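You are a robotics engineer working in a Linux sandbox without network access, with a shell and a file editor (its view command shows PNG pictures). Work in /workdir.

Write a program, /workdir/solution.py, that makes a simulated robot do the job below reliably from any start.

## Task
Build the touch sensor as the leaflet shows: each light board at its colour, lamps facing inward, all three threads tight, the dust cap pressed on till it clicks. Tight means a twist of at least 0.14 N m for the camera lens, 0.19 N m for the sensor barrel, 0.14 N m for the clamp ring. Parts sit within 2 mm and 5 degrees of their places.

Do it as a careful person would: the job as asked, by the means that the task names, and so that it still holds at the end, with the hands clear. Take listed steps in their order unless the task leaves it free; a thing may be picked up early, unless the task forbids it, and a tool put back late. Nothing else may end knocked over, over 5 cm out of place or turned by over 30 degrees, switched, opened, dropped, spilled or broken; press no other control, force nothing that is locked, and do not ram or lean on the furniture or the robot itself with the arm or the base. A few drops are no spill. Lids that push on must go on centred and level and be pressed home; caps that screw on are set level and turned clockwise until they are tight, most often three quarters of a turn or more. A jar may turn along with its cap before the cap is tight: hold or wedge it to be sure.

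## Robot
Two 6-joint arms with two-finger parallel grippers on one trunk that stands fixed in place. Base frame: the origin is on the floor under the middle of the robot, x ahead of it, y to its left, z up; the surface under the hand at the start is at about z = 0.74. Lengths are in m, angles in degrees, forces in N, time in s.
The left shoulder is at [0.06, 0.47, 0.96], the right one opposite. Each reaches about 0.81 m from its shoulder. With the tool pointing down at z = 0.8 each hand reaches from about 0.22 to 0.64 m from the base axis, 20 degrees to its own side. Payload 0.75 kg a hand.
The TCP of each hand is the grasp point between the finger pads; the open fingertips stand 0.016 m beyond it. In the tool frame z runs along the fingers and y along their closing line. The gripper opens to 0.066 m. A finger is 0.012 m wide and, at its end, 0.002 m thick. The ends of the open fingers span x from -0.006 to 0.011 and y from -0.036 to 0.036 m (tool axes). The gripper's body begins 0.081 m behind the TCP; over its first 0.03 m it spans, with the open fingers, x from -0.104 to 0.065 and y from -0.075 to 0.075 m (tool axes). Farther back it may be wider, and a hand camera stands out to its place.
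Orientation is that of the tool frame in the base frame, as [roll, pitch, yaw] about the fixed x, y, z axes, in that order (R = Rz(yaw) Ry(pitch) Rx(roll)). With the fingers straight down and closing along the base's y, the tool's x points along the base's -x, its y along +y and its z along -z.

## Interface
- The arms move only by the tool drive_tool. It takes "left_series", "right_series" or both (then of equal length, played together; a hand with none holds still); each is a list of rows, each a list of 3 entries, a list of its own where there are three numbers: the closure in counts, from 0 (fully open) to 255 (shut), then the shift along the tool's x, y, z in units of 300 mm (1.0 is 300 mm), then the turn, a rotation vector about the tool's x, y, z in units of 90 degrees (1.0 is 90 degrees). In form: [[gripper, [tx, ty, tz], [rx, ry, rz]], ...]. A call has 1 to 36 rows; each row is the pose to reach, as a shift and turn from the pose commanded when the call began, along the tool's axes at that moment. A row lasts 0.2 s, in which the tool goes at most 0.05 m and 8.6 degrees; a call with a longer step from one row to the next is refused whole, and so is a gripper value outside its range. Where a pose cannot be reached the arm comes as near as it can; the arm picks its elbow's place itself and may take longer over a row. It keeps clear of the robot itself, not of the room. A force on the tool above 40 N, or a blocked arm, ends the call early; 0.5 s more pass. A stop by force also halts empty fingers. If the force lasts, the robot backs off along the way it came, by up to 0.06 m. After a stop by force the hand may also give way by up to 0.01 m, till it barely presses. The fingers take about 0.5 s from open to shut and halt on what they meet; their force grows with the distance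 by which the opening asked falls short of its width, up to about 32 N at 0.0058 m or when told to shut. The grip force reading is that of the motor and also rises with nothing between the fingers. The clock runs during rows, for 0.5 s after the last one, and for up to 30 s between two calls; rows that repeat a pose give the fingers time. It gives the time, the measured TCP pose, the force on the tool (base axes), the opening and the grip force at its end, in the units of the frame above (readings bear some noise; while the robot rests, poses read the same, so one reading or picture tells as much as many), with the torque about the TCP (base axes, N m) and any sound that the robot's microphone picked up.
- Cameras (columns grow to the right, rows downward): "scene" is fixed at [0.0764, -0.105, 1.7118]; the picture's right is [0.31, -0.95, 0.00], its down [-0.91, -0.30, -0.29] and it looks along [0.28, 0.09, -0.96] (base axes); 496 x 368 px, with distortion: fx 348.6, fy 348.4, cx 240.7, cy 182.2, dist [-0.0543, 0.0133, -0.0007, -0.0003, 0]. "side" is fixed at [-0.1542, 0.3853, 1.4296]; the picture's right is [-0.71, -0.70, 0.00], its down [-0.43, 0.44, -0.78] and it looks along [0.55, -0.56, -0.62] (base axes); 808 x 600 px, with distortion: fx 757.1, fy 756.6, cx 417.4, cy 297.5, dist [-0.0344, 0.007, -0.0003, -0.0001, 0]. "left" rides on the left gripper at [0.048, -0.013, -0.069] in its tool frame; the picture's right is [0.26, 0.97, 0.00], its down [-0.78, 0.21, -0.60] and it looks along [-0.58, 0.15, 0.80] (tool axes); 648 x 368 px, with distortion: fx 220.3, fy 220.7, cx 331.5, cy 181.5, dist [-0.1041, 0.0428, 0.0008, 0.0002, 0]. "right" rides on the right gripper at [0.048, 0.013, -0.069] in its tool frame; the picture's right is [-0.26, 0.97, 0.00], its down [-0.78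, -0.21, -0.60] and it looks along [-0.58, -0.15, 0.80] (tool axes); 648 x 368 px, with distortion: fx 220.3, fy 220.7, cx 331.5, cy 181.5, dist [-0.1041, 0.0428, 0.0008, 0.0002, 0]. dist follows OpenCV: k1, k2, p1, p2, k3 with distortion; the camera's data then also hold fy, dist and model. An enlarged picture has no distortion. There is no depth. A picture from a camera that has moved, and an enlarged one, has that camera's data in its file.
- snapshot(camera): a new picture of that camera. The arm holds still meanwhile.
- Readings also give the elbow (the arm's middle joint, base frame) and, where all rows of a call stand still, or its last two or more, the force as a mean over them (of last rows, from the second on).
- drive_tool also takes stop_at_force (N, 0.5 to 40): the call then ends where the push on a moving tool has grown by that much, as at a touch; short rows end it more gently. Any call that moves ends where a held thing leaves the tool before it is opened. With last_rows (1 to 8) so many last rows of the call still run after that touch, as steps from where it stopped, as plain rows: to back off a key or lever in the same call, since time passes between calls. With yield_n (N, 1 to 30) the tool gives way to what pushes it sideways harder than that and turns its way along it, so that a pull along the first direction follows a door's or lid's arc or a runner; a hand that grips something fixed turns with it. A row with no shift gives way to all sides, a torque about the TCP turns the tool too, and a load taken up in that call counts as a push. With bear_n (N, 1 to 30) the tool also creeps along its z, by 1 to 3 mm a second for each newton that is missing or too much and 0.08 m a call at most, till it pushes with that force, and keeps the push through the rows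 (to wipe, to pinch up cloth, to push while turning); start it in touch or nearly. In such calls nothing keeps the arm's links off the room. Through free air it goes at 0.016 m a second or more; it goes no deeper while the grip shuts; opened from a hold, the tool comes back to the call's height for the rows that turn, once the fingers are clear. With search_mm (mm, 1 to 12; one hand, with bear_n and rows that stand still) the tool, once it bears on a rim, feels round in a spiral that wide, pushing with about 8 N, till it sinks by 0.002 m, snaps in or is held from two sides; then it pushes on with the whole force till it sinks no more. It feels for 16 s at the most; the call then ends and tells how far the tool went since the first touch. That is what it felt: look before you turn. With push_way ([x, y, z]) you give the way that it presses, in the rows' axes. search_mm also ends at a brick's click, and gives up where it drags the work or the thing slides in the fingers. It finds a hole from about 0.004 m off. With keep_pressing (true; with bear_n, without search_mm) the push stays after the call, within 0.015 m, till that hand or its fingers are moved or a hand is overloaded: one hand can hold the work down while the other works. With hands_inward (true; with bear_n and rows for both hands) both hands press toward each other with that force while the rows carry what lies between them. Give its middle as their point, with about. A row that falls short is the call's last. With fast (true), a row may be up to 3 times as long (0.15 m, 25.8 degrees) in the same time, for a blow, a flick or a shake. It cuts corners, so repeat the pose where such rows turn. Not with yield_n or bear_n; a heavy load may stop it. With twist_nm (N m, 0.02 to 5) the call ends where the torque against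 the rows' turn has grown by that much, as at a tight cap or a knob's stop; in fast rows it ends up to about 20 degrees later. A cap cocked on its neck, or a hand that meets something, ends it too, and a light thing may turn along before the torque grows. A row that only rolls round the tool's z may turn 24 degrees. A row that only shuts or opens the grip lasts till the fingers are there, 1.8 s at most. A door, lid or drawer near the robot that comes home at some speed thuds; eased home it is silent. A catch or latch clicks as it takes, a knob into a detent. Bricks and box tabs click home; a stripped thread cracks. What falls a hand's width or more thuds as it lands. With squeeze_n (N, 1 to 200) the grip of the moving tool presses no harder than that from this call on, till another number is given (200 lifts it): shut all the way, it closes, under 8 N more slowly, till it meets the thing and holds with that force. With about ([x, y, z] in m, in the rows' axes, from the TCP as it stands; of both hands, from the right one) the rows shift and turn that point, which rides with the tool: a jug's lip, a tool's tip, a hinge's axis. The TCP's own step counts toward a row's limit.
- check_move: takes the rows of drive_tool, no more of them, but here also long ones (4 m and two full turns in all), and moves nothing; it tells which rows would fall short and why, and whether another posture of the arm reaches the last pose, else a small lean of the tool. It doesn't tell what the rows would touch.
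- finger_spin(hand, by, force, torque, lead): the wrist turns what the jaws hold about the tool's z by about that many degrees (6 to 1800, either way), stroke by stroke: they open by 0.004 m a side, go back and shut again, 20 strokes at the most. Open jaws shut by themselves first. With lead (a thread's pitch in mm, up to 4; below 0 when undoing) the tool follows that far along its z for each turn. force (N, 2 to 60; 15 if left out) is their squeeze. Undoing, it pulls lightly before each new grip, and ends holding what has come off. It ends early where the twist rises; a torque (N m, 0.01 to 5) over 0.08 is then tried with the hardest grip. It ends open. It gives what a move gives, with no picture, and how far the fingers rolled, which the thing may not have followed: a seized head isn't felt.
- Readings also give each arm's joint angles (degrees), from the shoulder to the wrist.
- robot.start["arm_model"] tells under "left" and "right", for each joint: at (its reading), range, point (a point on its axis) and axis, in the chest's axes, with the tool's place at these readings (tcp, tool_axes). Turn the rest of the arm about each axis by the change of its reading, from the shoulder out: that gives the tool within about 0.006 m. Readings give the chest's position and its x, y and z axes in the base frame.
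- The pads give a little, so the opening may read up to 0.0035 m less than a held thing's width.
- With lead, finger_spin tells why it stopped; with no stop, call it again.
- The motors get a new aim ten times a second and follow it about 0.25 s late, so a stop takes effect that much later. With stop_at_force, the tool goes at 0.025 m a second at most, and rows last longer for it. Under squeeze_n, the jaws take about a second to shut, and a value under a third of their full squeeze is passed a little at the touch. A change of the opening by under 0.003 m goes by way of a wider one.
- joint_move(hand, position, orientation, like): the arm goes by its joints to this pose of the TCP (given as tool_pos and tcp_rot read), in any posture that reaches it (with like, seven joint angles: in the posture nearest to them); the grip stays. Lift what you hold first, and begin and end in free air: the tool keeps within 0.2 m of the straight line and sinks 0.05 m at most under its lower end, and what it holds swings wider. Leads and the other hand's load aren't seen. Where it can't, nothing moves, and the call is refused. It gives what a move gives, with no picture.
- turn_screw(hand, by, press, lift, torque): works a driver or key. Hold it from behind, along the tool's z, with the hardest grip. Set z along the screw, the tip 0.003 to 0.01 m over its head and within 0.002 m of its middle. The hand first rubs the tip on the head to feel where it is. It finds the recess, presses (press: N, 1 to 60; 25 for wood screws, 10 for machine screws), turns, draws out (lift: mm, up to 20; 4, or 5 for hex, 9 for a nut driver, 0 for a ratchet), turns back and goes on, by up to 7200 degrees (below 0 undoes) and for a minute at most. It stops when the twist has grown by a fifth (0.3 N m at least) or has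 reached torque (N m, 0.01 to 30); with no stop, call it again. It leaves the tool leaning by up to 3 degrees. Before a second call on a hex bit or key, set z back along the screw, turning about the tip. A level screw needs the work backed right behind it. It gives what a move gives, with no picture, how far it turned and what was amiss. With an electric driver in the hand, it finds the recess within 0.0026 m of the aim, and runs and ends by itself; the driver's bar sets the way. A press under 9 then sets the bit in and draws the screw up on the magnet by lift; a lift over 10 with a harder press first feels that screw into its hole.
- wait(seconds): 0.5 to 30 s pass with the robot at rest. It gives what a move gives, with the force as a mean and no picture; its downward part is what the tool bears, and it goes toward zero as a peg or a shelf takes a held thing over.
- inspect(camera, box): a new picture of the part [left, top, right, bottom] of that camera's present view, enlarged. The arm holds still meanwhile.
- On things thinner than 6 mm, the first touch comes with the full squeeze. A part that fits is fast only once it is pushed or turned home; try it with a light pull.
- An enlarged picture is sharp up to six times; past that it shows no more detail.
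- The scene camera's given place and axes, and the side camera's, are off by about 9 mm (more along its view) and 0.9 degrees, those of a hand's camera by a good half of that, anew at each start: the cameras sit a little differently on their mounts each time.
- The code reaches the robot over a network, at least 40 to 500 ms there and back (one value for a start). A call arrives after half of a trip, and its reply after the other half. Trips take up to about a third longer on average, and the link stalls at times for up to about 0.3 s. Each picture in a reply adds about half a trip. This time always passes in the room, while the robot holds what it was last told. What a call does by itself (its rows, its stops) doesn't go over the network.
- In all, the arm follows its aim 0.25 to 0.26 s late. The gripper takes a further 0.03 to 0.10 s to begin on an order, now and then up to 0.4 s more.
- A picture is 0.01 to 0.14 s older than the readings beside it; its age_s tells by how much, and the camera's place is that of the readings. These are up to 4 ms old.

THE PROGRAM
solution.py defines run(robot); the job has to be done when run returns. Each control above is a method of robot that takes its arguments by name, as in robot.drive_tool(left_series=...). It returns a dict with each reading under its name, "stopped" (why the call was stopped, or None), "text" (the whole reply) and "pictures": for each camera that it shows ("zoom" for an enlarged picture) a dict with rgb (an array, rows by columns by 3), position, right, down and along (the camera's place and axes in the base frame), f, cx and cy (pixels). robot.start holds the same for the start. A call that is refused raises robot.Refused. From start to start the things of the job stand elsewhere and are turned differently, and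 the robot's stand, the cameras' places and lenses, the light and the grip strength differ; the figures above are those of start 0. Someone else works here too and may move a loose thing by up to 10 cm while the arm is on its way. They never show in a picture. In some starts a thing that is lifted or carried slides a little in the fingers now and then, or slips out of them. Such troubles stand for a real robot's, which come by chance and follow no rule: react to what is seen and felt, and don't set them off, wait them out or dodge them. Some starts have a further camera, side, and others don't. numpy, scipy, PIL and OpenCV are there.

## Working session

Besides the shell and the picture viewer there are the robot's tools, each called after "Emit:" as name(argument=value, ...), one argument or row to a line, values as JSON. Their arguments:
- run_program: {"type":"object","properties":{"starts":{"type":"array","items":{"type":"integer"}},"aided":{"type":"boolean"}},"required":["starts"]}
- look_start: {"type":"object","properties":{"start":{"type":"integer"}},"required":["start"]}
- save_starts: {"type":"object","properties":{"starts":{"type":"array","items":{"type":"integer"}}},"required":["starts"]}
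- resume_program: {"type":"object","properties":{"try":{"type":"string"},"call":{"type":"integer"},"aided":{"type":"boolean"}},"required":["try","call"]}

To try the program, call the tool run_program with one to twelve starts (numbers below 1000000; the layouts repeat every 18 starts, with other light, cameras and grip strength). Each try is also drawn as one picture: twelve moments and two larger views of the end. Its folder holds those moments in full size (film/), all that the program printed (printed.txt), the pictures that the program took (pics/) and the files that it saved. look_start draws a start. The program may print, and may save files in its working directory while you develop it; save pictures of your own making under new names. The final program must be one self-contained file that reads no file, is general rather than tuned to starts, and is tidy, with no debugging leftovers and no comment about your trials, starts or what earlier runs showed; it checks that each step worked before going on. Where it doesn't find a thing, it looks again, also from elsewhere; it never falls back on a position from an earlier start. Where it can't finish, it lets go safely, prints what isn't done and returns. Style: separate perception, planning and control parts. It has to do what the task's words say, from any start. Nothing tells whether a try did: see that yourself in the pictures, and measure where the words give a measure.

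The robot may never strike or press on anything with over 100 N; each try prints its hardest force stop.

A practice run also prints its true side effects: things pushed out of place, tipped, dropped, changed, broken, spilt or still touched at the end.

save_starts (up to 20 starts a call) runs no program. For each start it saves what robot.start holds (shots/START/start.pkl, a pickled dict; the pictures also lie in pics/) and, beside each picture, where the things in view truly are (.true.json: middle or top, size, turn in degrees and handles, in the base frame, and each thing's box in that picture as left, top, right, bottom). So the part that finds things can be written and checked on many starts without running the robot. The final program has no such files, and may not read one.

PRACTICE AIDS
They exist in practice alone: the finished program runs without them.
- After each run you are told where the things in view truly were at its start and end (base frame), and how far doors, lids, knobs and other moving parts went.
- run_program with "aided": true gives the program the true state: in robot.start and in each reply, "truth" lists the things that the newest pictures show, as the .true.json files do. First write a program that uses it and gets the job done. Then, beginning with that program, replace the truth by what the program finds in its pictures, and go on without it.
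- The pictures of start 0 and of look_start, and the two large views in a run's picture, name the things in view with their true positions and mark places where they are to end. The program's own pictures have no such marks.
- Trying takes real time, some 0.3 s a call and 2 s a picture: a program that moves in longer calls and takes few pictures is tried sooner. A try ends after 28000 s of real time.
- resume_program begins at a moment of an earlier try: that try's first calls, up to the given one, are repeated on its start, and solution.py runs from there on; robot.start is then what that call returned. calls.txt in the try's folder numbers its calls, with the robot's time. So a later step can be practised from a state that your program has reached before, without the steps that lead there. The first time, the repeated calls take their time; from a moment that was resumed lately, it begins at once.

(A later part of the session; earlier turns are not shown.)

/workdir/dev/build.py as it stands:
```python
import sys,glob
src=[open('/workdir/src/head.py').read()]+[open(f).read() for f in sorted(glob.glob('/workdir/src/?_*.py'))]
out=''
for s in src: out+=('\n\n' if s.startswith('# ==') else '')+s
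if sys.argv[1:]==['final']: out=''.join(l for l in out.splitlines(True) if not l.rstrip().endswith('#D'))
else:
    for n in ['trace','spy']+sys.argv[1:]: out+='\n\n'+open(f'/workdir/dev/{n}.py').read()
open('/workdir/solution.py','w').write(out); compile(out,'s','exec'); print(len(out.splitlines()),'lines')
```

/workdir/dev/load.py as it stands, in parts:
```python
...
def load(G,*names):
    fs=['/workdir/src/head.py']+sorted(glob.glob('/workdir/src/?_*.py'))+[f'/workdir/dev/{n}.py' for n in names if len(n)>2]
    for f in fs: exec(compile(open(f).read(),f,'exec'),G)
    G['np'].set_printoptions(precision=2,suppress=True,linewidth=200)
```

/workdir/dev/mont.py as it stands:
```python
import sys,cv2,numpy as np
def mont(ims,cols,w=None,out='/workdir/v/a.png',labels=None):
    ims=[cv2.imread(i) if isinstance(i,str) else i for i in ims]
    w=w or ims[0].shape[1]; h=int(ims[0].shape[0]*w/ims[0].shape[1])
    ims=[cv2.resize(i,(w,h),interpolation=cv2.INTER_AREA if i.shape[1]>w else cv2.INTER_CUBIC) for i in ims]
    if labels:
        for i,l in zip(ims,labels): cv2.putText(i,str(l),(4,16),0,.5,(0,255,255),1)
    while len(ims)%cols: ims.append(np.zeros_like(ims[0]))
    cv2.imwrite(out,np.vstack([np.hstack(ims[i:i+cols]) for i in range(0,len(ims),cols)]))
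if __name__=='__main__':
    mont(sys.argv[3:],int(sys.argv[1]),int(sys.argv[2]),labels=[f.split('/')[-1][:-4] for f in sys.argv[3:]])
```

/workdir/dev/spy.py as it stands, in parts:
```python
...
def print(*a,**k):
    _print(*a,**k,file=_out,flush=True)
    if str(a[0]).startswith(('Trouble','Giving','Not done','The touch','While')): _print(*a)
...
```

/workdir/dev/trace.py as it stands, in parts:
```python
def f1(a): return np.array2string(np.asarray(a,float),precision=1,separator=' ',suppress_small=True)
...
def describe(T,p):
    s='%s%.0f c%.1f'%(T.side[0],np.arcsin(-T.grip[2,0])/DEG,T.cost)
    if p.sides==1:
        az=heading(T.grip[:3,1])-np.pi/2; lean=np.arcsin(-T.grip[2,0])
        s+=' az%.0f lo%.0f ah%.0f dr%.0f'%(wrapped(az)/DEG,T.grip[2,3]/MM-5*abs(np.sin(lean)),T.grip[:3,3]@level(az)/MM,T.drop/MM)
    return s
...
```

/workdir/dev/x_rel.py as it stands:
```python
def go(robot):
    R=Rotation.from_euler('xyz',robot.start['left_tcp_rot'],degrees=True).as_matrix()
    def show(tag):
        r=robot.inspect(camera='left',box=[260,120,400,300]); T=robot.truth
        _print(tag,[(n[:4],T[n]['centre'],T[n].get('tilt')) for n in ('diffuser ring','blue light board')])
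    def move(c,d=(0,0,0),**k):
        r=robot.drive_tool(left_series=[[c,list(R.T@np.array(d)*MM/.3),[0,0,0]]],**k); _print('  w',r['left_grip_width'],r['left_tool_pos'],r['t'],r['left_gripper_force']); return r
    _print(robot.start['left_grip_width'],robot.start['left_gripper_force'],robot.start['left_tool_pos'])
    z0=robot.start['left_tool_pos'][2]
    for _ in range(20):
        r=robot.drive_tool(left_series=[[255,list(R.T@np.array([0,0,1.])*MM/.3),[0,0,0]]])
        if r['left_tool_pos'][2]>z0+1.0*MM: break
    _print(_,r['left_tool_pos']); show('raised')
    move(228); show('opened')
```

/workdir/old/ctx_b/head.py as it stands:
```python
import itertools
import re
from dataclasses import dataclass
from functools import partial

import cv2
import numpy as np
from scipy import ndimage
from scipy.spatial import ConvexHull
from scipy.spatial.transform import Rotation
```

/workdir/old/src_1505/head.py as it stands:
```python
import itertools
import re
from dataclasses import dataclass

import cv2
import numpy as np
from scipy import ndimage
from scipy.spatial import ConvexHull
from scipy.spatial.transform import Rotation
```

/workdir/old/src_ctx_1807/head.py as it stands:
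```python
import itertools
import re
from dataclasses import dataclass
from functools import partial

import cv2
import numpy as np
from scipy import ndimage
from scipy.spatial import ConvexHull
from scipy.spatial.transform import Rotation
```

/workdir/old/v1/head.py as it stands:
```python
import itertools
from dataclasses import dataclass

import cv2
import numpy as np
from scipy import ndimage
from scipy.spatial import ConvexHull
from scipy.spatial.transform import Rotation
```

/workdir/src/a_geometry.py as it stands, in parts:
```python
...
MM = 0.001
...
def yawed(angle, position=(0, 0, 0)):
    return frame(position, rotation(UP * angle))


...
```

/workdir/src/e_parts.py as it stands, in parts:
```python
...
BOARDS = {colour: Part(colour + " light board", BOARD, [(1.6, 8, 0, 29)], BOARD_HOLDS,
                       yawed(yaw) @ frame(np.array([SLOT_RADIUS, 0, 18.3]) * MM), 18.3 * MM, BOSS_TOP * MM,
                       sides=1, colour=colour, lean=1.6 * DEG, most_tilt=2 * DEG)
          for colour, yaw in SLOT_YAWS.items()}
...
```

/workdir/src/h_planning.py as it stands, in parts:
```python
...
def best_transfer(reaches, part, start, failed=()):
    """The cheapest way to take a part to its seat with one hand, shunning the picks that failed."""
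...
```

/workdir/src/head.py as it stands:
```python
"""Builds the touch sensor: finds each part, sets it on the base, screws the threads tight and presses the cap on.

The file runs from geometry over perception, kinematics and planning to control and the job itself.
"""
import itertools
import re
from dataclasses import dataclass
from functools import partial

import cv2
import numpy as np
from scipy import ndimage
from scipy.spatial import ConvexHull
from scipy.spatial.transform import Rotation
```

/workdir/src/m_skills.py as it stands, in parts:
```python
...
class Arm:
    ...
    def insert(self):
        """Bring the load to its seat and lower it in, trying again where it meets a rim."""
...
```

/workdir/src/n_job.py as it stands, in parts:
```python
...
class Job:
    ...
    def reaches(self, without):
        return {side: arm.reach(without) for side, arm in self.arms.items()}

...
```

```bash
cd /workdir; cat > /tmp/w.py <<'E'
import pickle,glob,sys
for f in sorted(glob.glob('runs/0[345]*/log.pkl')):
    try: L=[e for e in pickle.load(open(f,'rb')) if e['tag']=='call' and e['name']=='drive_tool']
    except Exception as ex: continue
    for a,b,c in zip(L,L[1:],L[2:]):
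        for s in ('left','right'):
            k=s+'_series'
            if k in a['args'] and k in b['args'] and a['args'][k][-1][0]==255 and b['args'][k][-1][0]<255:
                w=a['r'][s+'_grip_width']
                if 0.001<w<0.017: print(f[5:16],b['n'],'from %.1f F %.0f ask %.1f got %.1f then %.1f dt %.1f'%(w*1e3,a['r'][s+'_gripper_force'],66*(1-b['args'][k][-1][0]/255),b['r'][s+'_grip_width']*1e3,c['r'][s+'_grip_width']*1e3,b['r']['t']-a['r']['t']))
E
python3 /tmp/w.py > /tmp/w.txt; awk '$4<5' /tmp/w.txt; awk '$4>5{print $8, $10-$8}' /tmp/w.txt | sort | awk '{n[$1]++; s[$1]+=$2; if($2>m[$1])m[$1]=$2} END{for(k in n)print k,n[k],s[k]/n[k],m[k]}'
```

```text
030_start8/ 317 from 3.6 F 20 ask 12.9 got 12.6 then 12.6 dt 1.1
031_start8/ 710 from 1.8 F 20 ask 7.0 got 7.9 then 7.9 dt 1.1
033_start0/ 652 from 1.8 F 20 ask 7.0 got 7.1 then 7.1 dt 1.5
033_start2/ 367 from 2.0 F 21 ask 7.0 got 6.2 then 6.2 dt 1.3
033_start4/ 609 from 3.4 F 17 ask 7.0 got 7.0 then 7.0 dt 1.6
033_start6/ 330 from 2.0 F 20 ask 7.0 got 7.0 then 7.0 dt 1.5
033_start8/ 398 from 2.2 F 20 ask 7.0 got 6.1 then 6.1 dt 1.0
040_start10 166 from 2.0 F 18 ask 7.0 got 7.9 then 7.9 dt 1.5
040_start5/ 173 from 1.8 F 20 ask 7.0 got 7.6 then 7.6 dt 1.6
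040_start8/ 199 from 1.8 F 20 ask 7.0 got 7.9 then 7.9 dt 1.1
041_start20 288 from 2.0 F 21 ask 7.0 got 6.0 then 6.0 dt 1.2
041_start21 284 from 2.1 F 18 ask 7.0 got 6.3 then 6.3 dt 1.1
041_start23 288 from 2.0 F 21 ask 7.0 got 7.9 then 7.9 dt 1.0
041_start25 287 from 2.0 F 21 ask 7.0 got 7.8 then 7.8 dt 1.1
041_start26 320 from 2.2 F 18 ask 7.0 got 8.7 then 8.7 dt 1.7
041_start26 383 from 3.1 F 18 ask 7.0 got 12.3 then 6.2 dt 1.5
041_start26 452 from 2.2 F 19 ask 7.0 got 10.9 then 6.2 dt 1.4
041_start28 275 from 2.0 F 20 ask 7.0 got 7.6 then 7.6 dt 2.0
041_start30 322 from 1.9 F 18 ask 7.0 got 7.8 then 7.8 dt 1.0
041_start31 284 from 2.0 F 20 ask 7.0 got 7.7 then 7.7 dt 1.6
041_start33 284 from 1.9 F 20 ask 7.0 got 6.2 then 6.2 dt 0.9
041_start34 288 from 2.3 F 18 ask 7.0 got 7.6 then 7.6 dt 1.7
041_start35 276 from 1.9 F 20 ask 7.0 got 6.2 then 6.2 dt 1.5
046_start26 343 from 2.2 F 19 ask 7.0 got 8.7 then 8.7 dt 1.7
046_start26 393 from 2.2 F 19 ask 7.0 got 6.2 then 6.2 dt 1.2
046_start26 431 from 2.0 F 19 ask 7.0 got 7.8 then 7.8 dt 1.3
050_start36 276 from 1.8 F 20 ask 7.0 got 7.8 then 7.8 dt 1.0
050_start37 245 from 2.0 F 20 ask 7.0 got 7.0 then 7.0 dt 1.6
050_start39 273 from 2.0 F 20 ask 7.0 got 6.0 then 6.0 dt 1.4
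050_start40 315 from 1.9 F 20 ask 7.0 got 7.8 then 7.8 dt 1.2
050_start42 282 from 2.0 F 21 ask 7.0 got 7.8 then 7.8 dt 1.0
050_start43 261 from 1.9 F 21 ask 7.0 got 7.8 then 7.8 dt 1.0
050_start44 280 from 2.0 F 20 ask 7.0 got 6.7 then 6.7 dt 1.9
050_start46 282 from 1.9 F 21 ask 7.0 got 7.8 then 7.8 dt 1.2
050_start48 286 from 2.0 F 21 ask 7.0 got 7.8 then 7.8 dt 1.1
27.7 4 0.4 0.4
26.1 701 -0.125535 0.6
25.9 5 0.06 0.1
22.0 158 0.193671 5.1
```

```bash
cd /workdir; grep -E "PLACE|Trouble|INSPECT .*board|NUDGE|straighten|put back|gripped" runs/046_start26/out.txt | cut -c1-170 | sed -n 1,50p; echo; grep -h -E "PLACE blue|Trouble" runs/04[01]*/out.txt runs/050*/out.txt | cut -c1-90 | awk '{ $NF=""; print}' | sort | uniq -c | sort -rn | head -50
```

```text
PLACE blue light board l30 c4.6 az90 lo25 ah-2 dr4
  gripped 1.7 30.2
   put back [ 1.2 -0.8  2. ][-0.4 -0.3  0.2]
PLACE blue light board l30 c4.6 az90 lo25 ah-2 dr4
  gripped 2.2 18.5
   put back [-0.2  1.   0.1][0.5 0.2 0.3]
PLACE blue light board l30 c4.6 az90 lo25 ah-2 dr4
  gripped 1.7 30.0
   put back [0.9 1.1 0.5][-0.2 -0.1 -0.2]
PLACE red light board l40 c4.2 az0 lo24 ah5 dr4
  gripped 15.1 17.5
   put back [ 0.7 -0.6  0.2][-0.3 -0.1 -0.1]
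PLACE red light board l40 c4.2 az0 lo24 ah5 dr4
  gripped 15.1 20.0
   put back [0.3 1.2 0.4][ 0.2 -0.3  0. ]

      2 PLACE blue light board l10 c1.7 az0 lo22 ah5 dr2 t 
      2 PLACE blue light board l-25 c5.5 az-90 lo25 ah4 dr4 t 
      2 PLACE blue light board l-20 c5.0 az-90 lo25 ah4 dr4 t 
      1 PLACE blue light board r45 c3.9 az-180 lo20 ah0 dr0 t 
      1 PLACE blue light board r40 c6.2 az90 lo25 ah-2 dr3 t 
      1 PLACE blue light board r25 c3.6 az-180 lo20 ah-2 dr0 t 
      1 PLACE blue light board r25 c2.2 az-180 lo20 ah-2 dr0 t 
      1 PLACE blue light board r25 c0.8 az-180 lo20 ah0 dr0 t 
      1 PLACE blue light board r20 c3.5 az90 lo25 ah-2 dr4 t 
      1 PLACE blue light board r15 c0.3 az-180 lo22 ah-2 dr0 t 
      1 PLACE blue light board r15 c0.2 az-180 lo20 ah-2 dr0 t 
      1 PLACE blue light board r-35 c4.0 az0 lo20 ah2 dr0 t 
      1 PLACE blue light board r-25 c3.7 az0 lo20 ah2 dr0 t 
      1 PLACE blue light board r-25 c2.3 az0 lo20 ah2 dr0 t 
      1 PLACE blue light board r-25 c0.9 az0 lo20 ah2 dr0 t 
      1 PLACE blue light board l30 c5.5 az90 lo25 ah-2 dr4 t 
      1 PLACE blue light board l30 c5.5 az90 lo25 ah-2 dr3 t 
      1 PLACE blue light board l30 c4.6 az90 lo25 ah-2 dr4 t 
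      1 PLACE blue light board l30 c4.5 az90 lo25 ah-2 dr4 t 
      1 PLACE blue light board l30 c4.0 az90 lo25 ah-2 dr4 t 
      1 PLACE blue light board l25 c9.6 az90 lo25 ah-2 dr4 t 
      1 PLACE blue light board l25 c7.3 az90 lo25 ah-2 dr4 t 
      1 PLACE blue light board l25 c6.3 az90 lo25 ah-2 dr4 t 
      1 PLACE blue light board l25 c4.4 az90 lo25 ah-2 dr4 t 
      1 PLACE blue light board l25 c4.3 az90 lo25 ah-2 dr4 t 
      1 PLACE blue light board l25 c4.1 az90 lo25 ah-2 dr4 t 
      1 PLACE blue light board l25 c3.9 az90 lo25 ah-2 dr4 t 
      1 PLACE blue light board l25 c10.9 az90 lo25 ah-2 dr4 t 
      1 PLACE blue light board l20 c5.1 az90 lo25 ah-2 dr4 t 
      1 PLACE blue light board l20 c5.0 az90 lo25 ah-2 dr4 t 
      1 PLACE blue light board l20 c4.3 az90 lo25 ah-2 dr4 t 
      1 PLACE blue light board l10 c2.7 az0 lo22 ah5 dr2 t 
      1 PLACE blue light board l0 c0.1 az0 lo22 ah4 dr0 t 
      1 PLACE blue light board l-30 c13.8 az-90 lo25 ah5 dr4 t 
      1 PLACE blue light board l-30 c12.7 az-90 lo25 ah5 dr4 t 
      1 PLACE blue light board l-25 c7.7 az-90 lo25 ah2 dr4 t 
      1 PLACE blue light board l-25 c6.7 az-90 lo25 ah2 dr4 t 
      1 PLACE blue light board l-25 c5.8 az-90 lo25 ah2 dr4 t 
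      1 PLACE blue light board l-25 c5.6 az-90 lo25 ah4 dr4 t 
      1 PLACE blue light board l-25 c4.8 az-90 lo25 ah2 dr4 t 
      1 PLACE blue light board l-25 c11.6 az-90 lo25 ah2 dr4 t 
      1 PLACE blue light board l-25 c10.6 az-90 lo25 ah2 dr4 t 
      1 PLACE blue light board l-20 c5.3 az-90 lo25 ah4 dr4 t 
      1 PLACE blue light board l-20 c5.2 az-90 lo25 ah4 dr4 t 
      1 PLACE blue light board l-20 c5.1 az-90 lo25 ah4 dr4 t 
      1 PLACE blue light board l-20 c4.9 az-90 lo25 ah4 dr4 t 
```

```bash
cd /workdir; for d in runs/051*; do echo $d $(grep -c . $d/printed.txt) $(grep Trouble $d/printed.txt | sort | uniq -c | tr -s ' ' | tr '\n' ' ' | cut -c1-400); done
```

```text
runs/051_start54 1
runs/051_start55 1
runs/051_start56 5 1 Trouble: the clamp ring is not where it was. 1 Trouble: the clear window has swung too far in the fingers. 1 Trouble: the green light board is not on its seat. 1 Trouble: the sensor barrel is not seen in the fingers.
runs/051_start58 4 1 Trouble: the arm is stopped on its way: stopped in row 5 (left hand): the force on the tool passed its limit at 40 N (the readings are from after the stop); the commanded pose is now the measured one. 1 Trouble: the dust cap is not where it was. 1 Trouble: the red light board has swung too far in the fingers.
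runs/051_start60 2 1 Trouble: the red light board is not on its seat.
runs/051_start62 9 7 Trouble: the blue light board is not found. 1 Trouble: the blue light board is not in the fingers.
runs/051_start63 1
runs/051_start64 2 1 Trouble: the camera module is not where it was.
runs/051_start67 3 1 Trouble: the diffuser ring is not where it was. 1 Trouble: the red light board is not on its seat.
runs/051_start69 2 1 Trouble: the diffuser ring is not seen upright.
runs/051_start70 2 1 Trouble: the red light board is not on its seat.
runs/051_start71 10 1 Trouble: the camera module is not where it was. 8 Trouble: the diffuser ring is not seen upright.
```

```bash
cd /workdir; ls -d runs/0[345]* | wc -l; grep -H -E "not in the fingers|not seen in the fingers|swung too far" runs/*/printed.txt | cut -c1-140 | uniq -c; echo; for f in runs/0[345]*/out.txt; do awk -v f=$f '/ held /{ s=$0; sub(/.* held [0-9.]+ [0-9]+ /,"",s); gsub(/[\[\]]/," ",s); split(s,a," "); if(a[1]^2+a[3]^2>9 || a[5]^2>64) print f, $0}' $f; done | cut -c1-150 | head -60
```

```text
77
      1 runs/031_start8/printed.txt:Trying again: the clear window is not in the fingers.
      2 runs/033_start2/printed.txt:Trying again: the clear window is not seen in the fingers.
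      1 runs/041_start23/printed.txt:Trying again: the diffuser ring is not seen in the fingers.
      1 runs/041_start26/printed.txt:Trying again: the blue light board has swung too far in the fingers.
      1 runs/041_start26/printed.txt:Trying again: the blue light board is not seen in the fingers.
      1 runs/041_start28/printed.txt:Trying again: the red light board has swung too far in the fingers.
      1 runs/050_start40/printed.txt:Trying again: the blue light board is not in the fingers.
      2 runs/050_start40/printed.txt:Trying again: the red light board has swung too far in the fingers.
      1 runs/050_start43/printed.txt:Trying again: the clear window has swung too far in the fingers.
      1 runs/050_start46/printed.txt:Trying again: the red light board has swung too far in the fingers.
      1 runs/050_start48/printed.txt:Trying again: the clear window has swung too far in the fingers.
      1 runs/051_start56/printed.txt:Trouble: the sensor barrel is not seen in the fingers.
      1 runs/051_start56/printed.txt:Trouble: the clear window has swung too far in the fingers.
      1 runs/051_start58/printed.txt:Trouble: the red light board has swung too far in the fingers.
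      1 runs/051_start62/printed.txt:Trouble: the blue light board is not in the fingers.

runs/031_start3/out.txt    see#85 camera lens held 0.64 71 [-2.9  0.3  1.2][ 0.2 -0.2 -0.1]
runs/031_start3/out.txt    STOPPED stopped in row 11 (left hand): the held thing left the tool; the commanded pose is now the measured one
runs/031_start3/out.txt    STOPPED stopped in row 12 (left hand): the held thing left the tool; the commanded pose is now the measured one
runs/031_start8/out.txt    STOPPED stopped in row 12 (right hand): the held thing left the tool; the commanded pose is now the measured one
runs/031_start8/out.txt    STOPPED stopped in row 12 (right hand): the held thing left the tool; the commanded pose is now the measured one
runs/031_start8/out.txt    STOPPED stopped in row 12 (right hand): the held thing left the tool; the commanded pose is now the measured one
runs/031_start8/out.txt    STOPPED stopped in row 13 (right hand): the held thing left the tool; the commanded pose is now the measured one
runs/033_start0/out.txt    see#98 camera lens held 0.71 82 [ 0.3 -0.   5. ][-0.7 -1.9  0.3]
runs/033_start14/out.txt    see#438 clear window held 0.65 140 [ 0.6 -0.1  4.1][ 0.   0.1 -0. ]
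runs/033_start2/out.txt    see#522 clear window held 0.77 124 [-1.5  0.   0.2][ -0.  -11.4  -0. ]
runs/033_start2/out.txt    see#546 clear window held 0.26 148 [ 2.6 -0.6  2.7][ 2.1 -3.  -0.7]
runs/033_start2/out.txt    see#547 clear window held 0.28 147 [ 0.5 -1.2  3.5][ 1.2 -5.8 -0.4]
runs/033_start2/out.txt    see#586 clear window held 0.32 148 [5.3 0.6 1.4][-0.6 -0.3  0.3]
runs/033_start2/out.txt    see#587 clear window held 0.31 151 [5.1 0.4 1.6][-1.3 -0.1  0.6]
runs/033_start8/out.txt    see#286 diffuser ring held 0.76 109 [3.4 0.1 3.3][-0.  -0.5  0. ]
runs/033_start8/out.txt    see#588 gel dome held 0.69 88 [2.9 0.1 5.6][-0.2  6.3  0.1]
runs/036_start1/out.txt    see#581 gel dome held 0.54 71 [-0.2 -0.  -0.5][ 3.  -9.8  0.5]
runs/036_start1/out.txt    STOPPED stopped in row 32 (right hand): the held thing left the tool; the commanded pose is now the measured one
runs/037_start6/out.txt    see#653 clear window held 0.44 149 [5.2 0.4 1.3][-0.3 -0.   0.2]
runs/037_start6/out.txt    see#654 clear window held 0.46 149 [5.1 0.4 1.3][-0.3 -0.1  0.3]
runs/038_start0/out.txt    see#294 green light board held 0.90 35 [ 4.4 -0.2 -0.9][-0.3  8.2 -0.5]
runs/038_start14/out.txt    see#70 green light board held 0.76 61 [-0.3  0.2  3.7][-0.8 -1.7 -0.5]
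runs/038_start6/out.txt    see#74 green light board held 0.92 69 [-0.9 -0.1  3. ][ 0.3 -4.9  0. ]
runs/040_start10/out.txt    see#443 blue light board held 0.90 34 [ 1.4 -0.2 -0.9][ 0.4  8.1 -0.3]
runs/040_start5/out.txt    see#482 green light board held 0.71 40 [ 3.1 -0.6 -2.7][ 0.   2.9 -0.2]
runs/040_start8/out.txt    see#191 blue light board held 0.90 32 [-2.6 -0.8  0.9][ 0.9 -9.1 -0. ]
runs/041_start21/out.txt    see#322 blue light board held 0.79 59 [ 4.1  0.3 -1.2][-0.2 10.7  1.5]
runs/041_start23/out.txt    see#231 diffuser ring held 0.22 107 [ 0.6 -0.2 -0.6][ 1.1 13.8 -0.7]
runs/041_start23/out.txt    see#232 diffuser ring held 0.22 105 [ 0.5 -0.1 -0.4][ 0.6 13.6 -0.4]
runs/041_start26/out.txt    see#312 blue light board held 0.93 37 [-4.7 -1.3  1.6][  2.5 -11.4   0.2]
runs/041_start28/out.txt    see#677 clamp ring held 0.85 153 [3.1 0.1 3.1][-0.1 -0.9  0.1]
runs/041_start29/out.txt    see#493 gel dome held 0.71 89 [2.5 0.  5.7][-0.4  1.7  0.3]
runs/041_start30/out.txt    see#578 gel dome held 0.76 79 [2.6 0.2 5.4][-0.3  3.6  0.2]
runs/041_start35/out.txt    see#266 blue light board held 0.92 52 [-1.1  0.2  3.9][ 0.1 -0.6  0.2]
runs/041_start35/out.txt    see#441 sensor barrel held 0.88 212 [1.4 0.  2.7][-0. -0.  0.]
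runs/041_start35/out.txt    see#730 dust cap held 0.65 78 [ 1.1 -0.   4.4][-0.8  0.4  0.3]
runs/046_start26/out.txt    see#363 blue light board held 0.94 58 [-2.6 -0.3  2.7][ 0.7 -4.3 -0.2]
runs/046_start26/out.txt    see#384 blue light board held 0.87 53 [ 0.8  1.1 -2.9][-2.4  2.9  0.6]
runs/046_start26/out.txt    see#416 blue light board held 0.93 31 [-2.5 -0.5  1.4][ 0.6 -9.   0.2]
runs/050_start36/out.txt    see#268 blue light board held 0.93 55 [-3.9 -0.3  0.6][ 0.8 -8.1  0.2]
runs/050_start36/out.txt    see#388 green light board held 0.80 56 [-3.   0.2  2.2][-1.1 -6.3 -0.6]
runs/050_start39/out.txt    see#331 green light board held 0.94 33 [ 3.7  0.4 -0.9][-0.6  8.6  0.3]
runs/050_start43/out.txt    see#316 green light board held 0.79 55 [ 3.6  0.1 -0.9][-0.6  8.8 -0.8]
runs/050_start43/out.txt    see#508 clear window held 0.78 129 [-1.6  0.  -0.2][ -0.4 -12.    0. ]
runs/050_start45/out.txt    see#512 gel dome held 0.56 74 [-0.2 -0.1 -0.4][-2.  -8.1 -0.3]
runs/050_start48/out.txt    see#233 diffuser ring held 0.79 108 [ 1.3 -0.  -0.8][ 0.1  9.  -0. ]
runs/050_start48/out.txt    see#276 blue light board held 0.82 52 [ 1.2 -0.2 -3.2][-0.2 -1.6 -0.1]
runs/050_start48/out.txt    see#522 clear window held 0.74 133 [-1.2 -0.  -0.3][ 0.  -9.2  0. ]
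```

```bash
cd /workdir; cat dev/load.py; cat src/d_kinematics.py | sed -n 1,179p; ls runs/050_start44 runs/041_start30 | head -80 | tr '\n' ' '
```

```text
import glob,pickle,sys,time
from mont import mont
def load(G,*names):
    fs=['/workdir/src/head.py']+sorted(glob.glob('/workdir/src/?_*.py'))+[f'/workdir/dev/{n}.py' for n in names if len(n)>2]
    for f in fs: exec(compile(open(f).read(),f,'exec'),G)
    G['np'].set_printoptions(precision=2,suppress=True,linewidth=200)
# ======================================================================
# Kinematics
# ======================================================================
JOINTS = [0, 1, 3, 4, 5, 6]
WRIST_LENGTH = 0.2


def read_pose(reading, side):
    axes = Rotation.from_euler("xyz", reading[side + "_tcp_rot"], degrees=True).as_matrix()
    return frame(reading[side + "_tool_pos"], axes)


class Chain:
    """One arm as its motors know it, in the robot's base frame."""

    def __init__(self, start, side):
        model, chest = start["arm_model"][side], np.array(start["chest position"])
        self.side = side
        self.rest = np.array(model["at"])[JOINTS] * DEG
        self.limits = np.array(model["range"])[JOINTS] * DEG
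        self.axes = np.array([unit(axis) for axis in np.array(model["axis"])[JOINTS]])
        self.points = np.array(model["point"])[JOINTS] + chest
        self.tool = frame(model["tcp"] + chest, Rotation.from_matrix(np.transpose(model["tool_axes"])).as_matrix())
        self.shoulder = self.points[1]
        self.links = [norm(self.points[2] - self.points[1]), norm(self.points[4] - self.points[2])]
        steps = np.r_[np.zeros((1, 6)), np.eye(6) * DEG]
        probes = self.bends(np.array([self.pose(self.rest + step) for step in steps]))
        self.rest_bends, self.senses = probes[0], np.sign(wrapped(np.diag(probes[1:] - probes[0])))

    def motion(self, angles):
        """The tool's pose and how its shift and turn follow each joint."""
        turn, shift = np.eye(3), np.zeros(3)
        axes, points = np.empty((6, 3)), np.empty((6, 3))
        for i, change in enumerate(angles - self.rest):
            axes[i], points[i] = turn @ self.axes[i], turn @ self.points[i] + shift
            turn = turn @ rotation(self.axes[i] * change)
            shift = points[i] - turn @ self.points[i]
        pose = frame(shift, turn) @ self.tool
        return pose, np.r_[np.cross(axes, pose[:3, 3] - points).T, axes.T]

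    def pose(self, angles):
        return self.motion(angles)[0]

    def bends(self, tools):
        """Waist, shoulder, elbow and wrist angles for many poses, from the arm's triangle."""
        wrist = tools[:, :3, 3] - WRIST_LENGTH * tools[:, :3, 2] - self.shoulder
        upper, fore = self.links
        reach = np.linalg.norm(wrist, axis=1)
        waist = np.arctan2(wrist[:, 1], wrist[:, 0])
        raised = np.arccos(np.clip((upper ** 2 + reach ** 2 - fore ** 2) / (2 * upper * reach), -1, 1))
        dip = -np.arcsin(wrist[:, 2] / reach) - raised
        elbow = np.arccos(np.clip((reach ** 2 - upper ** 2 - fore ** 2) / (2 * upper * fore), -1, 1))
        forearm = Rotation.from_euler("ZY", np.c_[waist, dip + elbow]).as_matrix()
        local = forearm.transpose(0, 2, 1) @ tools[:, :3, :3]
        return np.c_[waist, dip, elbow, np.arctan2(local[:, 1, 2], -local[:, 2, 2]),
                     np.arccos(np.clip(local[:, 0, 2], -1, 1)), np.arctan2(local[:, 0, 1], -local[:, 0, 0])]

    def postures(self, tools):
        """Joint angles for many poses; the elbow is straight for those out of reach."""
        return wrapped(self.rest + self.senses * (self.bends(tools) - self.rest_bends))

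    def solve(self, pose, near):
        """Joint angles for the pose, found from nearby ones."""
        angles = np.array(near, float)
        for _ in range(30):
            here, jacobian = self.motion(angles)
            miss = difference(pose, here)
            if np.abs(miss).max() < 1e-6:
                break
            step = np.linalg.solve(jacobian.T @ jacobian + 1e-7 * np.eye(6), jacobian.T @ miss)
            angles += step * min(1.0, 0.4 / np.abs(step).max())
        return angles

    def measured(self, reading):
        """Joint angles from the rounded joint readings and the rounded pose together."""
        angles = np.array(reading[self.side + "_joint angles"])[JOINTS] * DEG
        here, jacobian = self.motion(angles)
        weight = 1 / np.r_[[0.06 * MM] * 3, [0.035 * DEG] * 3]
        system = np.r_[jacobian * weight[:, None], np.eye(6) / (0.035 * DEG)]
        miss = np.r_[difference(read_pose(reading, self.side), here) * weight, np.zeros(6)]
        return angles + np.linalg.lstsq(system, miss, rcond=None)[0]


FINGERTIPS = frame((3.4 * MM, 0, 16.3 * MM))
CAMERA_PLACES = {"left": np.array([47.8, -12.66, -69.5]) * MM, "right": np.array([47.8, 12.66, -69.5]) * MM}
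ERROR_SIZES = np.r_[np.array([0.7, 0.7, 0.7, 2, 2, 2]) * DEG,
                    np.array([20, 20, 8]) * MM, np.array([0.6, 0.6, 1.5]) * DEG,
                    np.array([5, 5, 5]) * MM, np.array([0.6, 0.6, 0.6]) * DEG]


class ArmModel:
    """Where an arm's hand and camera truly are, in the frame of the sensor's base.

    The hand's frame has the tool's axes and its origin between the fingertips. The errors are the
    joints' zero points, the arm's stand and the camera's mount; they are learnt from pictures.
    """

    def __init__(self, chain, start, robot_pose):
        self.chain = chain
        self.robot_pose = robot_pose
        tool, camera = chain.pose(chain.measured(start)), camera_pose(start["pictures"][chain.side])
        self.given_mount = frame(CAMERA_PLACES[chain.side], tool[:3, :3].T @ camera[:3, :3])
        self.camera_offsets = [difference(camera, tool @ self.given_mount)]
        self.errors = np.zeros(18)
        self.covariance = np.diag(ERROR_SIZES ** 2)
        self.sightings = []

    def stand(self, errors):
        return frame(errors[6:9], rotation(errors[9:12])) @ self.robot_pose

    def hand(self, angles, errors=None):
        errors = self.errors if errors is None else errors
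        return self.stand(errors) @ self.chain.pose(angles + errors[:6]) @ FINGERTIPS

    def mount(self, errors=None):
        """The camera's pose in the hand's frame."""
        errors = self.errors if errors is None else errors
        return nudged(inverse(FINGERTIPS) @ self.given_mount, errors[12:])

    def camera(self, angles, errors=None):
        return self.hand(angles, errors) @ self.mount(errors)

    @property
    def shoulder(self):
        return apply(self.stand(self.errors), self.chain.shoulder)

    @property
    def doubt(self):
        """About how far off the hand may be when it is over the base."""
        return self.expected(self.postures(frame(UP * 0.1, leaning(heading(-self.shoulder), 0.5))[None])[0],
                             Estimate(np.eye(4), np.zeros((6, 6)))).doubt

    def solve(self, pose, near):
        """The joint readings at which the hand has the pose."""
        tool = inverse(self.stand(self.errors)) @ pose @ inverse(FINGERTIPS)
        return self.chain.solve(tool, near + self.errors[:6]) - self.errors[:6]

    def postures(self, poses):
        tools = inverse(self.stand(self.errors)) @ poses @ inverse(FINGERTIPS)
        return self.chain.postures(tools) - self.errors[:6]

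    def angles_at(self, view, read, just_read):
        """The joint angles at a picture, from the camera's given pose less its offset from the readings."""
        if just_read:
            self.camera_offsets.append(difference(view.pose, self.chain.pose(read) @ self.given_mount))
        offset = np.median(self.camera_offsets[-9:], axis=0)
        return self.chain.solve(nudged(view.pose, -offset) @ inverse(self.given_mount), read)

    def in_camera(self, angles, errors):
        """The base's frame as the camera has it at these angles; without angles, the hand's frame."""
        return inverse(self.mount(errors) if angles is None else self.camera(angles, errors))

    def linearised(self, angles, pose):
        here = self.in_camera(angles, self.errors) @ pose
        columns = [difference(self.in_camera(angles, self.errors + step) @ pose, here) / 1e-5
                   for step in 1e-5 * np.eye(18)]
        return here, np.transpose(columns)

    def expected(self, angles, estimate):
        """An estimate as the camera would have it, with the model's own doubt added."""
        _, jacobian = self.linearised(angles, estimate.pose)
        seen = estimate.within(self.in_camera(angles, self.errors))
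        return Estimate(seen.pose, seen.covariance + jacobian @ self.covariance @ jacobian.T)

    def learn(self, angles, fit):
        """Take in a fit of the base at these angles or, without angles, one of the fingers."""
        weight = np.linalg.inv(2 * fit.covariance + spread(0.12 * MM, 0.04 * DEG))
        self.sightings.append((angles, fit.pose, weight))
        for _ in range(3 if len(self.sightings) < 8 else 1):
            information = np.diag(ERROR_SIZES ** -2)
            pull = -information @ self.errors
            for at, seen, weight in self.sightings:
                here, jacobian = self.linearised(at, np.eye(4))
                miss = difference(seen, here)
                trust = 1.0 if len(self.sightings) < 8 else 1 / (1 + miss @ weight @ miss / 40)
                information += trust * jacobian.T @ weight @ jacobian
                pull += trust * jacobian.T @ weight @ miss
            self.covariance = np.linalg.inv(information)
            self.errors = self.errors + self.covariance @ pull
runs/041_start30: calls.txt film film.png keep_122.pkl keep_154.pkl keep_254.pkl keep_295.pkl keep_326.pkl keep_359.pkl keep_394.pkl keep_401.pkl keep_430.pkl keep_518.pkl keep_53.pkl keep_562.pkl keep_591.pkl keep_625.pkl keep_722.pkl keep_756.pkl log.pkl out.txt pics printed.txt solution.py  runs/050_start44: calls.txt film film.png keep_122.pkl keep_223.pkl keep_256.pkl keep_284.pkl keep_320.pkl keep_353.pkl keep_355.pkl keep_384.pkl keep_386.pkl keep_395.pkl keep_432.pkl keep_529.pkl keep_53.pkl keep_562.pkl keep_687.pkl keep_715.pkl keep_819.pkl keep_847.pkl keep_89.pkl log.pkl out.txt pics printed.txt solution.py 
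```

```bash
cd /workdir; cat > dev/off.py <<'E'
import sys,os,gzip,types,glob,pickle
sys.path.insert(0,'/workdir/dev')
from load import load
def setup(G):
    os.chdir('/tmp'); load(G,'trace','spy'); G['print']=G['_print']; G['SPY'].append(None)
class U(pickle.Unpickler):
    def find_class(s,m,n):
        import __main__
        return getattr(__main__,n) if hasattr(__main__,n) and not m.startswith(('numpy','functools','builtins')) else super().find_class(m,n)
def kept(run,what):
    ns=[int(l.split()[-1]) for l in open(f'/workdir/runs/{run}/out.txt') if l.startswith('KEEP '+what)]
    return U(gzip.open(f'/workdir/runs/{run}/keep_{ns[0]}.pkl','rb')).load()
E
cat > /tmp/r.py <<'E'
import sys; sys.path.insert(0,'/workdir/dev')
from off import *
setup(globals())
for run in sorted(glob.glob('/workdir/runs/050*')):
    run=run.split('/')[-1]
    n,start,truth,job=kept(run,'place the blue')
    B,R=BOARDS['blue'],BOARDS['red']; b=job.bench; p=b.places[B]; r=b.places[R]
    out=[describe(best_transfer(job.reaches(B),B,p),B)]
    out.append(describe(best_transfer(job.reaches(B),B,p@yawed(np.pi)),B))
    b.places[R]=R.seat
    out.append(describe(best_transfer(job.reaches(B),B,r@yawed(np.pi)),B))
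    print(run[-2:],int(run[-2:])%18,f1(b.to_robot[:2,3]*100),f1(p[:2,3]*100),' | '.join(out))
E
python3 /tmp/r.py
```

```text
36 0 [48.4 -3.7] [-10.3  14.8] r40 c6.2 az90 lo25 ah-2 dr3 | l45 c6.1 az90 lo25 ah-2 dr3 | r25 c2.6 az-180 lo20 ah-2 dr0
37 1 [ 45. -10.] [-10.5  15. ] r20 c3.5 az90 lo25 ah-2 dr4 | r20 c1.4 az-180 lo20 ah-2 dr0 | r5 c0.1 az-180 lo22 ah-2 dr0
39 3 [44.8  0.3] [-10.4  14.9] l25 c3.9 az90 lo25 ah-2 dr4 | l20 c4.4 az90 lo25 ah-2 dr4 | l20 c4.3 az90 lo25 ah-2 dr4
40 4 [54.6  1.5] [-10.6  15.2] l-30 c12.7 az-90 lo25 ah5 dr4 | l-35 c8.2 az-90 lo25 ah5 dr4 | l-35 c8.2 az-90 lo25 ah5 dr4
42 6 [57.3  5.5] [-10.7  15.1] l30 c4.5 az90 lo25 ah-2 dr4 | l30 c4.5 az90 lo25 ah-2 dr4 | l30 c4.5 az90 lo25 ah-2 dr4
43 7 [43.2  1.3] [-10.5  15. ] l25 c4.3 az90 lo25 ah-2 dr4 | l25 c4.7 az90 lo25 ah-2 dr4 | l25 c4.7 az90 lo25 ah-2 dr4
44 8 [48.5 -1.1] [-10.4  14.8] l-25 c5.5 az-90 lo25 ah4 dr4 | l-25 c5.8 az-90 lo25 ah4 dr4 | l-25 c5.7 az-90 lo25 ah4 dr4
45 9 [46.2  7.6] [-10.7  15.3] l0 c0.1 az0 lo22 ah4 dr0 | l5 c0.1 az0 lo22 ah5 dr0 | l5 c0.1 az0 lo22 ah5 dr0
46 10 [54.2  5.4] [-10.4  14.9] l-25 c5.5 az-90 lo25 ah4 dr4 | l-25 c5.5 az-90 lo25 ah4 dr4 | l-25 c5.5 az-90 lo25 ah4 dr4
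47 11 [45.4  5.2] [-10.4  14.8] l10 c1.7 az0 lo22 ah5 dr2 | l10 c1.4 az0 lo22 ah5 dr2 | l10 c1.4 az0 lo22 ah5 dr2
48 12 [45.3 -1. ] [-10.7  15.4] l-20 c5.2 az-90 lo25 ah4 dr4 | l-20 c5.4 az-90 lo25 ah4 dr4 | l-20 c5.4 az-90 lo25 ah4 dr4
50 14 [49.3 10.1] [-10.4  14.8] l10 c2.7 az0 lo22 ah5 dr2 | l15 c2.4 az0 lo22 ah5 dr2 | l15 c2.4 az0 lo22 ah5 dr2
```

```bash
cd /workdir; python3 - <<'E'
s=open('dev/x_rel.py').read()
i=s.index("    z0=robot")
s=s[:i]+'''    move(255,squeeze_n=2); show('soft')
    move(203); show('opened')
'''
open('dev/x_rel.py','w').write(s)
E
python3 dev/build.py x_rel
```

```text
2318 lines
```

Emit:
resume_program(
  try="050_start44",
  call=279,
  aided=true,
)

```text
start 44: the program ran to its end; ended at 624 s after 4 calls; force stops 0; side effects: none; picture: runs/058_start44/film.png
truly, at the start (base frame, m): camera module middle [0.35, -0.057, 0.751], turned 165.0 degrees; diffuser ring middle [0.586, -0.026, 0.746], turned 165.0 degrees; red light board middle [0.392, 0.102, 0.76], turned -90.0 degrees; green light board middle [0.392, 0.198, 0.76], turned -90.0 degrees; blue light board middle [0.392, 0.15, 0.76], turned -90.0 degrees; clear window middle [0.383, 0.044, 0.746], turned -87.0 degrees; gel dome middle [0.369, -0.238, 0.749], turned 180.0 degrees; camera lens middle [0.474, -0.229, 0.746], turned -177.0 degrees; sensor barrel middle [0.406, -0.152, 0.761], turned -76.0 degrees; clamp ring middle [0.55, 0.099, 0.749], turned -60.0 degrees; dust cap middle [0.521, -0.161, 0.749], turned 170.0 degrees; white cloth tray middle [0.558, -0.425, 0.757], turned -90.0 degrees
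truly, at the end (base frame, m): camera module middle [0.499, 0.002, 0.772], turned 90.0 degrees; diffuser ring middle [0.5, 0.007, 0.784], turned 152.0 degrees; red light board middle [0.392, 0.102, 0.76], turned -90.0 degrees; green light board middle [0.392, 0.198, 0.76], turned -90.0 degrees; blue light board middle [0.489, -0.014, 0.773], turned 150.0 degrees; clear window middle [0.383, 0.044, 0.746], turned -87.0 degrees; gel dome middle [0.369, -0.238, 0.749], turned 180.0 degrees; camera lens middle [0.5, 0.006, 0.785], turned -27.0 degrees; sensor barrel middle [0.406, -0.152, 0.761], turned -76.0 degrees; clamp ring middle [0.55, 0.099, 0.749], turned -60.0 degrees; dust cap middle [0.521, -0.161, 0.749], turned 170.0 degrees; sensor leaflet middle [0.766, 0.021, 0.873], turned -90.0 degrees; tennis ball middle [0.573, 0.255, 0.777], turned -90.0 degrees; orange plug middle [0.494, 0.358, 0.746], turned -90.0 degrees; white cloth tray middle [0.558, -0.425, 0.757], turned -90.0 degrees; orange lead middle [0.396, 0.4, 0.743]
0.002 20.6 [0.4779, -0.0083, 0.8016]
  w 0.0028 [0.4778, -0.0083, 0.8017] 621.5 3.9
soft [('diff', [0.497, 0.001, 0.782], 0), ('blue', [0.489, -0.014, 0.776], 1)]
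  w 0.0137 [0.4774, -0.0081, 0.8018] 623.5 0.0
opened [('diff', [0.5, 0.007, 0.784], 17), ('blue', [0.489, -0.014, 0.773], 0)]
real 6 s, cpu 0 s, sim 624 s, 4 calls
```

```bash
cd /workdir; for a in 22.0 26.1; do echo ask $a; awk -v a=$a '$8==a{print int(($10-$8)*2+100.5)/2-50, ($14<1.25?"fast":($14<1.6?"mid":"slow"))}' /tmp/w.txt | sort -n | uniq -c | awk '{printf "%s:%s=%s  ", $2,$3,$1}'; echo; done; awk '$8==22.0 && $10>23.5' /tmp/w.txt; cat > dev/x_grip.py <<'E'
def go(robot):
    t=[robot.start['t']]
    def move(rows,**k):
        r=robot.drive_tool(left_series=rows,**k); d=r['t']-t[0]; t[0]=r['t']; return '%.1f(%.1f)'%(r['left_grip_width']*1e3,d)
    Z=[0,0,0]
    for tag,rows in (('still',[[228,Z,Z]]),('moving',[[228,[0,0,-.003],Z]]),('ramp',[[c,[0,0,-.0003*i],Z] for i,c in enumerate((248,243,238,233,228))]),('still235',[[235,Z,Z]]),('mov235',[[235,[0,0,-.003],Z]])):
        for sq in (20,2):
            out=[]
            for i in range(5):
                a=move([[255,Z,Z]],squeeze_n=sq); b=move(rows); c=move([[rows[-1][0],[0,0,.003],Z]]); out.append(a+'>'+b+'>'+c)
            _print(tag,sq,' '.join(out))
E
python3 dev/build.py x_grip
```

```text
ask 22.0
-1.5:mid=1  -1.5:slow=1  -0.5:fast=1  -0.5:mid=2  -0.5:slow=2  0:fast=68  0:mid=53  0:slow=20  0.5:fast=3  2:slow=2  3:slow=1  4.5:fast=2  5:mid=2  
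ask 26.1
-0.5:fast=102  -0.5:mid=97  -0.5:slow=28  0:fast=247  0:mid=142  0:slow=61  0.5:fast=21  0.5:mid=3  
038_start6/ 228 from 15.7 F 4 ask 22.0 got 23.8 then 21.8 dt 1.7
038_start6/ 317 from 15.7 F 4 ask 22.0 got 23.8 then 22.1 dt 1.8
038_start6/ 458 from 15.7 F 4 ask 22.0 got 24.9 then 21.8 dt 1.7
040_start5/ 237 from 15.1 F 18 ask 22.0 got 26.6 then 21.6 dt 1.2
040_start8/ 236 from 15.1 F 19 ask 22.0 got 27.0 then 22.0 dt 1.5
041_start29 299 from 15.2 F 18 ask 22.0 got 27.1 then 22.4 dt 1.3
050_start50 375 from 15.1 F 19 ask 22.0 got 26.5 then 21.6 dt 1.2
2319 lines
```

Emit:
run_program(
  starts=[44],
  aided=true,
)

```text
start 44: the program ran to its end; ended at 194 s after 150 calls; force stops 0; side effects: none; picture: runs/059_start44/film.png
truly, at the start (base frame, m): camera module middle [0.35, -0.057, 0.751], turned 165.0 degrees; diffuser ring middle [0.586, -0.026, 0.746], turned 165.0 degrees; red light board middle [0.392, 0.102, 0.76], turned -90.0 degrees; green light board middle [0.392, 0.198, 0.76], turned -90.0 degrees; blue light board middle [0.392, 0.15, 0.76], turned -90.0 degrees; clear window middle [0.383, 0.044, 0.746], turned -87.0 degrees; gel dome middle [0.369, -0.238, 0.749], turned 180.0 degrees; camera lens middle [0.474, -0.229, 0.746], turned -177.0 degrees; sensor barrel middle [0.406, -0.152, 0.761], turned -76.0 degrees; clamp ring middle [0.55, 0.099, 0.749], turned -60.0 degrees; dust cap middle [0.521, -0.161, 0.749], turned 170.0 degrees; white cloth tray middle [0.558, -0.425, 0.757], turned -90.0 degrees
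truly, at the end (base frame, m): camera module middle [0.35, -0.057, 0.751], turned 165.0 degrees; diffuser ring middle [0.586, -0.026, 0.746], turned 165.0 degrees; red light board middle [0.392, 0.102, 0.76], turned -90.0 degrees; green light board middle [0.392, 0.198, 0.76], turned -90.0 degrees; blue light board middle [0.392, 0.15, 0.76], turned -90.0 degrees; clear window middle [0.383, 0.044, 0.746], turned -87.0 degrees; gel dome middle [0.369, -0.238, 0.749], turned 180.0 degrees; camera lens middle [0.474, -0.229, 0.746], turned -177.0 degrees; sensor barrel middle [0.406, -0.152, 0.761], turned -76.0 degrees; clamp ring middle [0.55, 0.099, 0.749], turned -60.0 degrees; dust cap middle [0.521, -0.161, 0.749], turned 170.0 degrees; white cloth tray middle [0.558, -0.425, 0.757], turned -90.0 degrees; tennis ball middle [0.573, 0.255, 0.777], turned -90.0 degrees
still 20 0.0(3.0)>6.0(1.3)>6.0(1.1) 0.0(1.3)>6.0(1.3)>6.0(1.1) 0.0(1.3)>6.0(1.3)>6.0(1.1) 0.0(1.1)>6.0(1.1)>6.0(1.1) 0.0(1.3)>6.0(1.4)>6.0(1.1)
still 2 0.0(1.1)>6.0(1.3)>6.0(1.2) 0.0(1.4)>6.0(1.4)>6.0(1.1) 0.0(1.5)>6.0(1.1)>6.0(1.1) 0.0(1.3)>6.0(1.3)>6.0(1.2) 0.0(1.1)>6.0(1.4)>6.0(1.2)
moving 20 0.0(1.3)>6.0(1.3)>6.0(1.1) 0.0(1.4)>6.0(1.3)>6.0(1.1) 0.0(1.4)>6.0(1.1)>6.0(1.1) 0.0(1.3)>6.0(1.2)>6.0(1.2) 0.0(1.3)>6.0(1.3)>6.0(1.1)
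moving 2 0.0(1.1)>6.0(1.4)>6.0(1.2) 0.0(1.4)>6.0(1.3)>6.0(1.2) 0.0(1.3)>6.0(1.3)>6.0(1.2) 0.0(1.4)>6.0(1.4)>6.0(1.1) 0.0(1.3)>6.0(1.3)>6.0(1.2)
ramp 20 0.0(1.4)>6.0(1.9)>6.0(1.2) 0.0(1.1)>6.0(1.9)>6.0(1.1) 0.0(1.2)>6.0(1.9)>6.0(1.0) 0.0(1.3)>6.0(1.9)>6.0(1.3) 0.0(1.1)>6.0(1.9)>6.0(1.1)
ramp 2 0.0(2.2)>6.0(1.9)>6.0(1.1) 0.0(1.2)>6.0(1.9)>6.0(1.1) 0.0(1.1)>6.0(1.9)>6.0(1.1) 0.0(1.3)>6.0(2.0)>6.0(1.1) 0.0(1.3)>6.0(2.0)>6.0(1.1)
still235 20 0.0(1.4)>6.0(1.3)>6.0(1.0) 0.0(1.3)>6.0(1.2)>6.0(1.2) 0.0(1.3)>6.0(1.3)>6.0(1.2) 0.0(1.3)>6.0(1.3)>6.0(1.2) 0.0(1.1)>6.0(1.3)>6.0(1.2)
still235 2 0.0(1.1)>6.0(1.2)>6.0(1.1) 0.0(1.3)>6.0(1.3)>6.0(1.2) 0.0(1.3)>6.0(1.1)>6.0(1.1) 0.0(1.3)>6.0(1.3)>6.0(1.2) 0.0(1.2)>6.0(1.5)>6.0(1.1)
mov235 20 0.0(1.4)>6.0(1.3)>6.0(1.2) 0.0(1.1)>6.0(1.1)>6.0(1.2) 0.0(1.2)>6.0(1.4)>6.0(1.2) 0.0(1.1)>6.0(1.3)>6.0(1.1) 0.0(1.4)>6.0(1.1)>6.0(1.1)
mov235 2 0.0(1.4)>6.0(1.3)>6.0(1.2) 0.0(1.3)>6.0(1.3)>6.0(1.2) 0.0(1.4)>6.0(1.3)>6.0(1.1) 0.0(1.1)>6.0(1.4)>6.0(1.0) 0.0(1.3)>6.0(1.3)>6.0(1.2)
real 169 s, cpu 1 s, sim 194 s, 150 calls
```

```bash
cd /workdir; for s in 71 69; do echo; echo $s; awk '{printf "%s%s", ($4=="inspect"?"i":($4=="drive_tool"?"d":"J")), ($1%10==0?" ["$1"] ":"")}' runs/051_start$s/calls.txt | cut -c300-700; done; echo; awk '{printf "%s%s", ($4=="inspect"?"i":($4=="drive_tool"?"d":"J")), ($1%10==0?" ["$1"] ":"")}' runs/050_start44/calls.txt | cut -c400-600; head -3 runs/051_start71/calls.txt
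```

```text
71
dddddddd [190] dddddddddd [200] dddddddddd [210] dddddddddd [220] dddddddddd [230] ddiidJdiid [240] dddddddddd [250] diiddddddd [260] didddddddd [270] iddddiidii [280] dddddddddd [290] ddiidddddd [300] iddddiiiid [310] iidiidiidd [320] iidiidiidi [330] iddiidiidi [340] idiiddiidi [350] idiidiiddi [360] idiidiidii [370] ddiidiidii [380] diiddiidii [390] diidiiddii [400] diidiidiid [410] dd

69
dddddddd [190] ddddiidiid [200] dddddddddd [210] diiddddidd [220] ddiidJdiid [230] dddddddddi [240] iddddddddi [250] diddddiiii [260] diididdddd [270] diidiidddd [280] dddiiddddd [290] dddddidddd [300] ddddddiddd [310] diddddiiii [320] ddiidddddd [330] ddddiidddd [340] dddidddddd [350] ddddididdd [360] diiiidiiii [370] iiiidiiddd [380] dddddiiddd [390] dddddddidd [400] dddiididdd [410] dddddddddd [

dddddddddi [250] ddddiidJdi [260] iddddddddd [270] ddiidddidd [280] ddiiiidiid [290] iddddddddd [300] iidiididdd [310] ddddddddii [320] diiddddddd [330] ddddiidddd [340] ddddididdd [350] diiiiddiid [36
1 2.5 s joint_move
2 5.1 s joint_move
3 5.2 s inspect
```

```bash
cd /workdir; cat > dev/x_rel.py <<'E'
def go(robot):
    s=min(('left','right'),key=lambda s:robot.start[s+'_grip_width'])
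    R=Rotation.from_euler('xyz',robot.start[s+'_tcp_rot'],degrees=True).as_matrix()
    def show(tag):
        r=robot.inspect(camera=s,box=[230,100,430,300]); T=robot.truth
        _print(tag,[(n[:4],T[n]['centre'],T[n].get('tilt')) for n in ('diffuser ring','blue light board')])
    def move(c,d=(0,0,0),**k):
        r=robot.drive_tool(**{s+'_series':[[c,list(R.T@np.array(d)*MM/.3),[0,0,0]]]},**k); _print('  w',r[s+'_grip_width'],r[s+'_tool_pos'],r['t'],r[s+'_gripper_force']); return r
    _print(s,robot.start[s+'_grip_width'],robot.start[s+'_gripper_force'],robot.start[s+'_tool_pos'])
    move(255,squeeze_n=2); show('soft')
    move(228); show('opened')
E
python3 dev/build.py x_rel
```

```text
2319 lines
```

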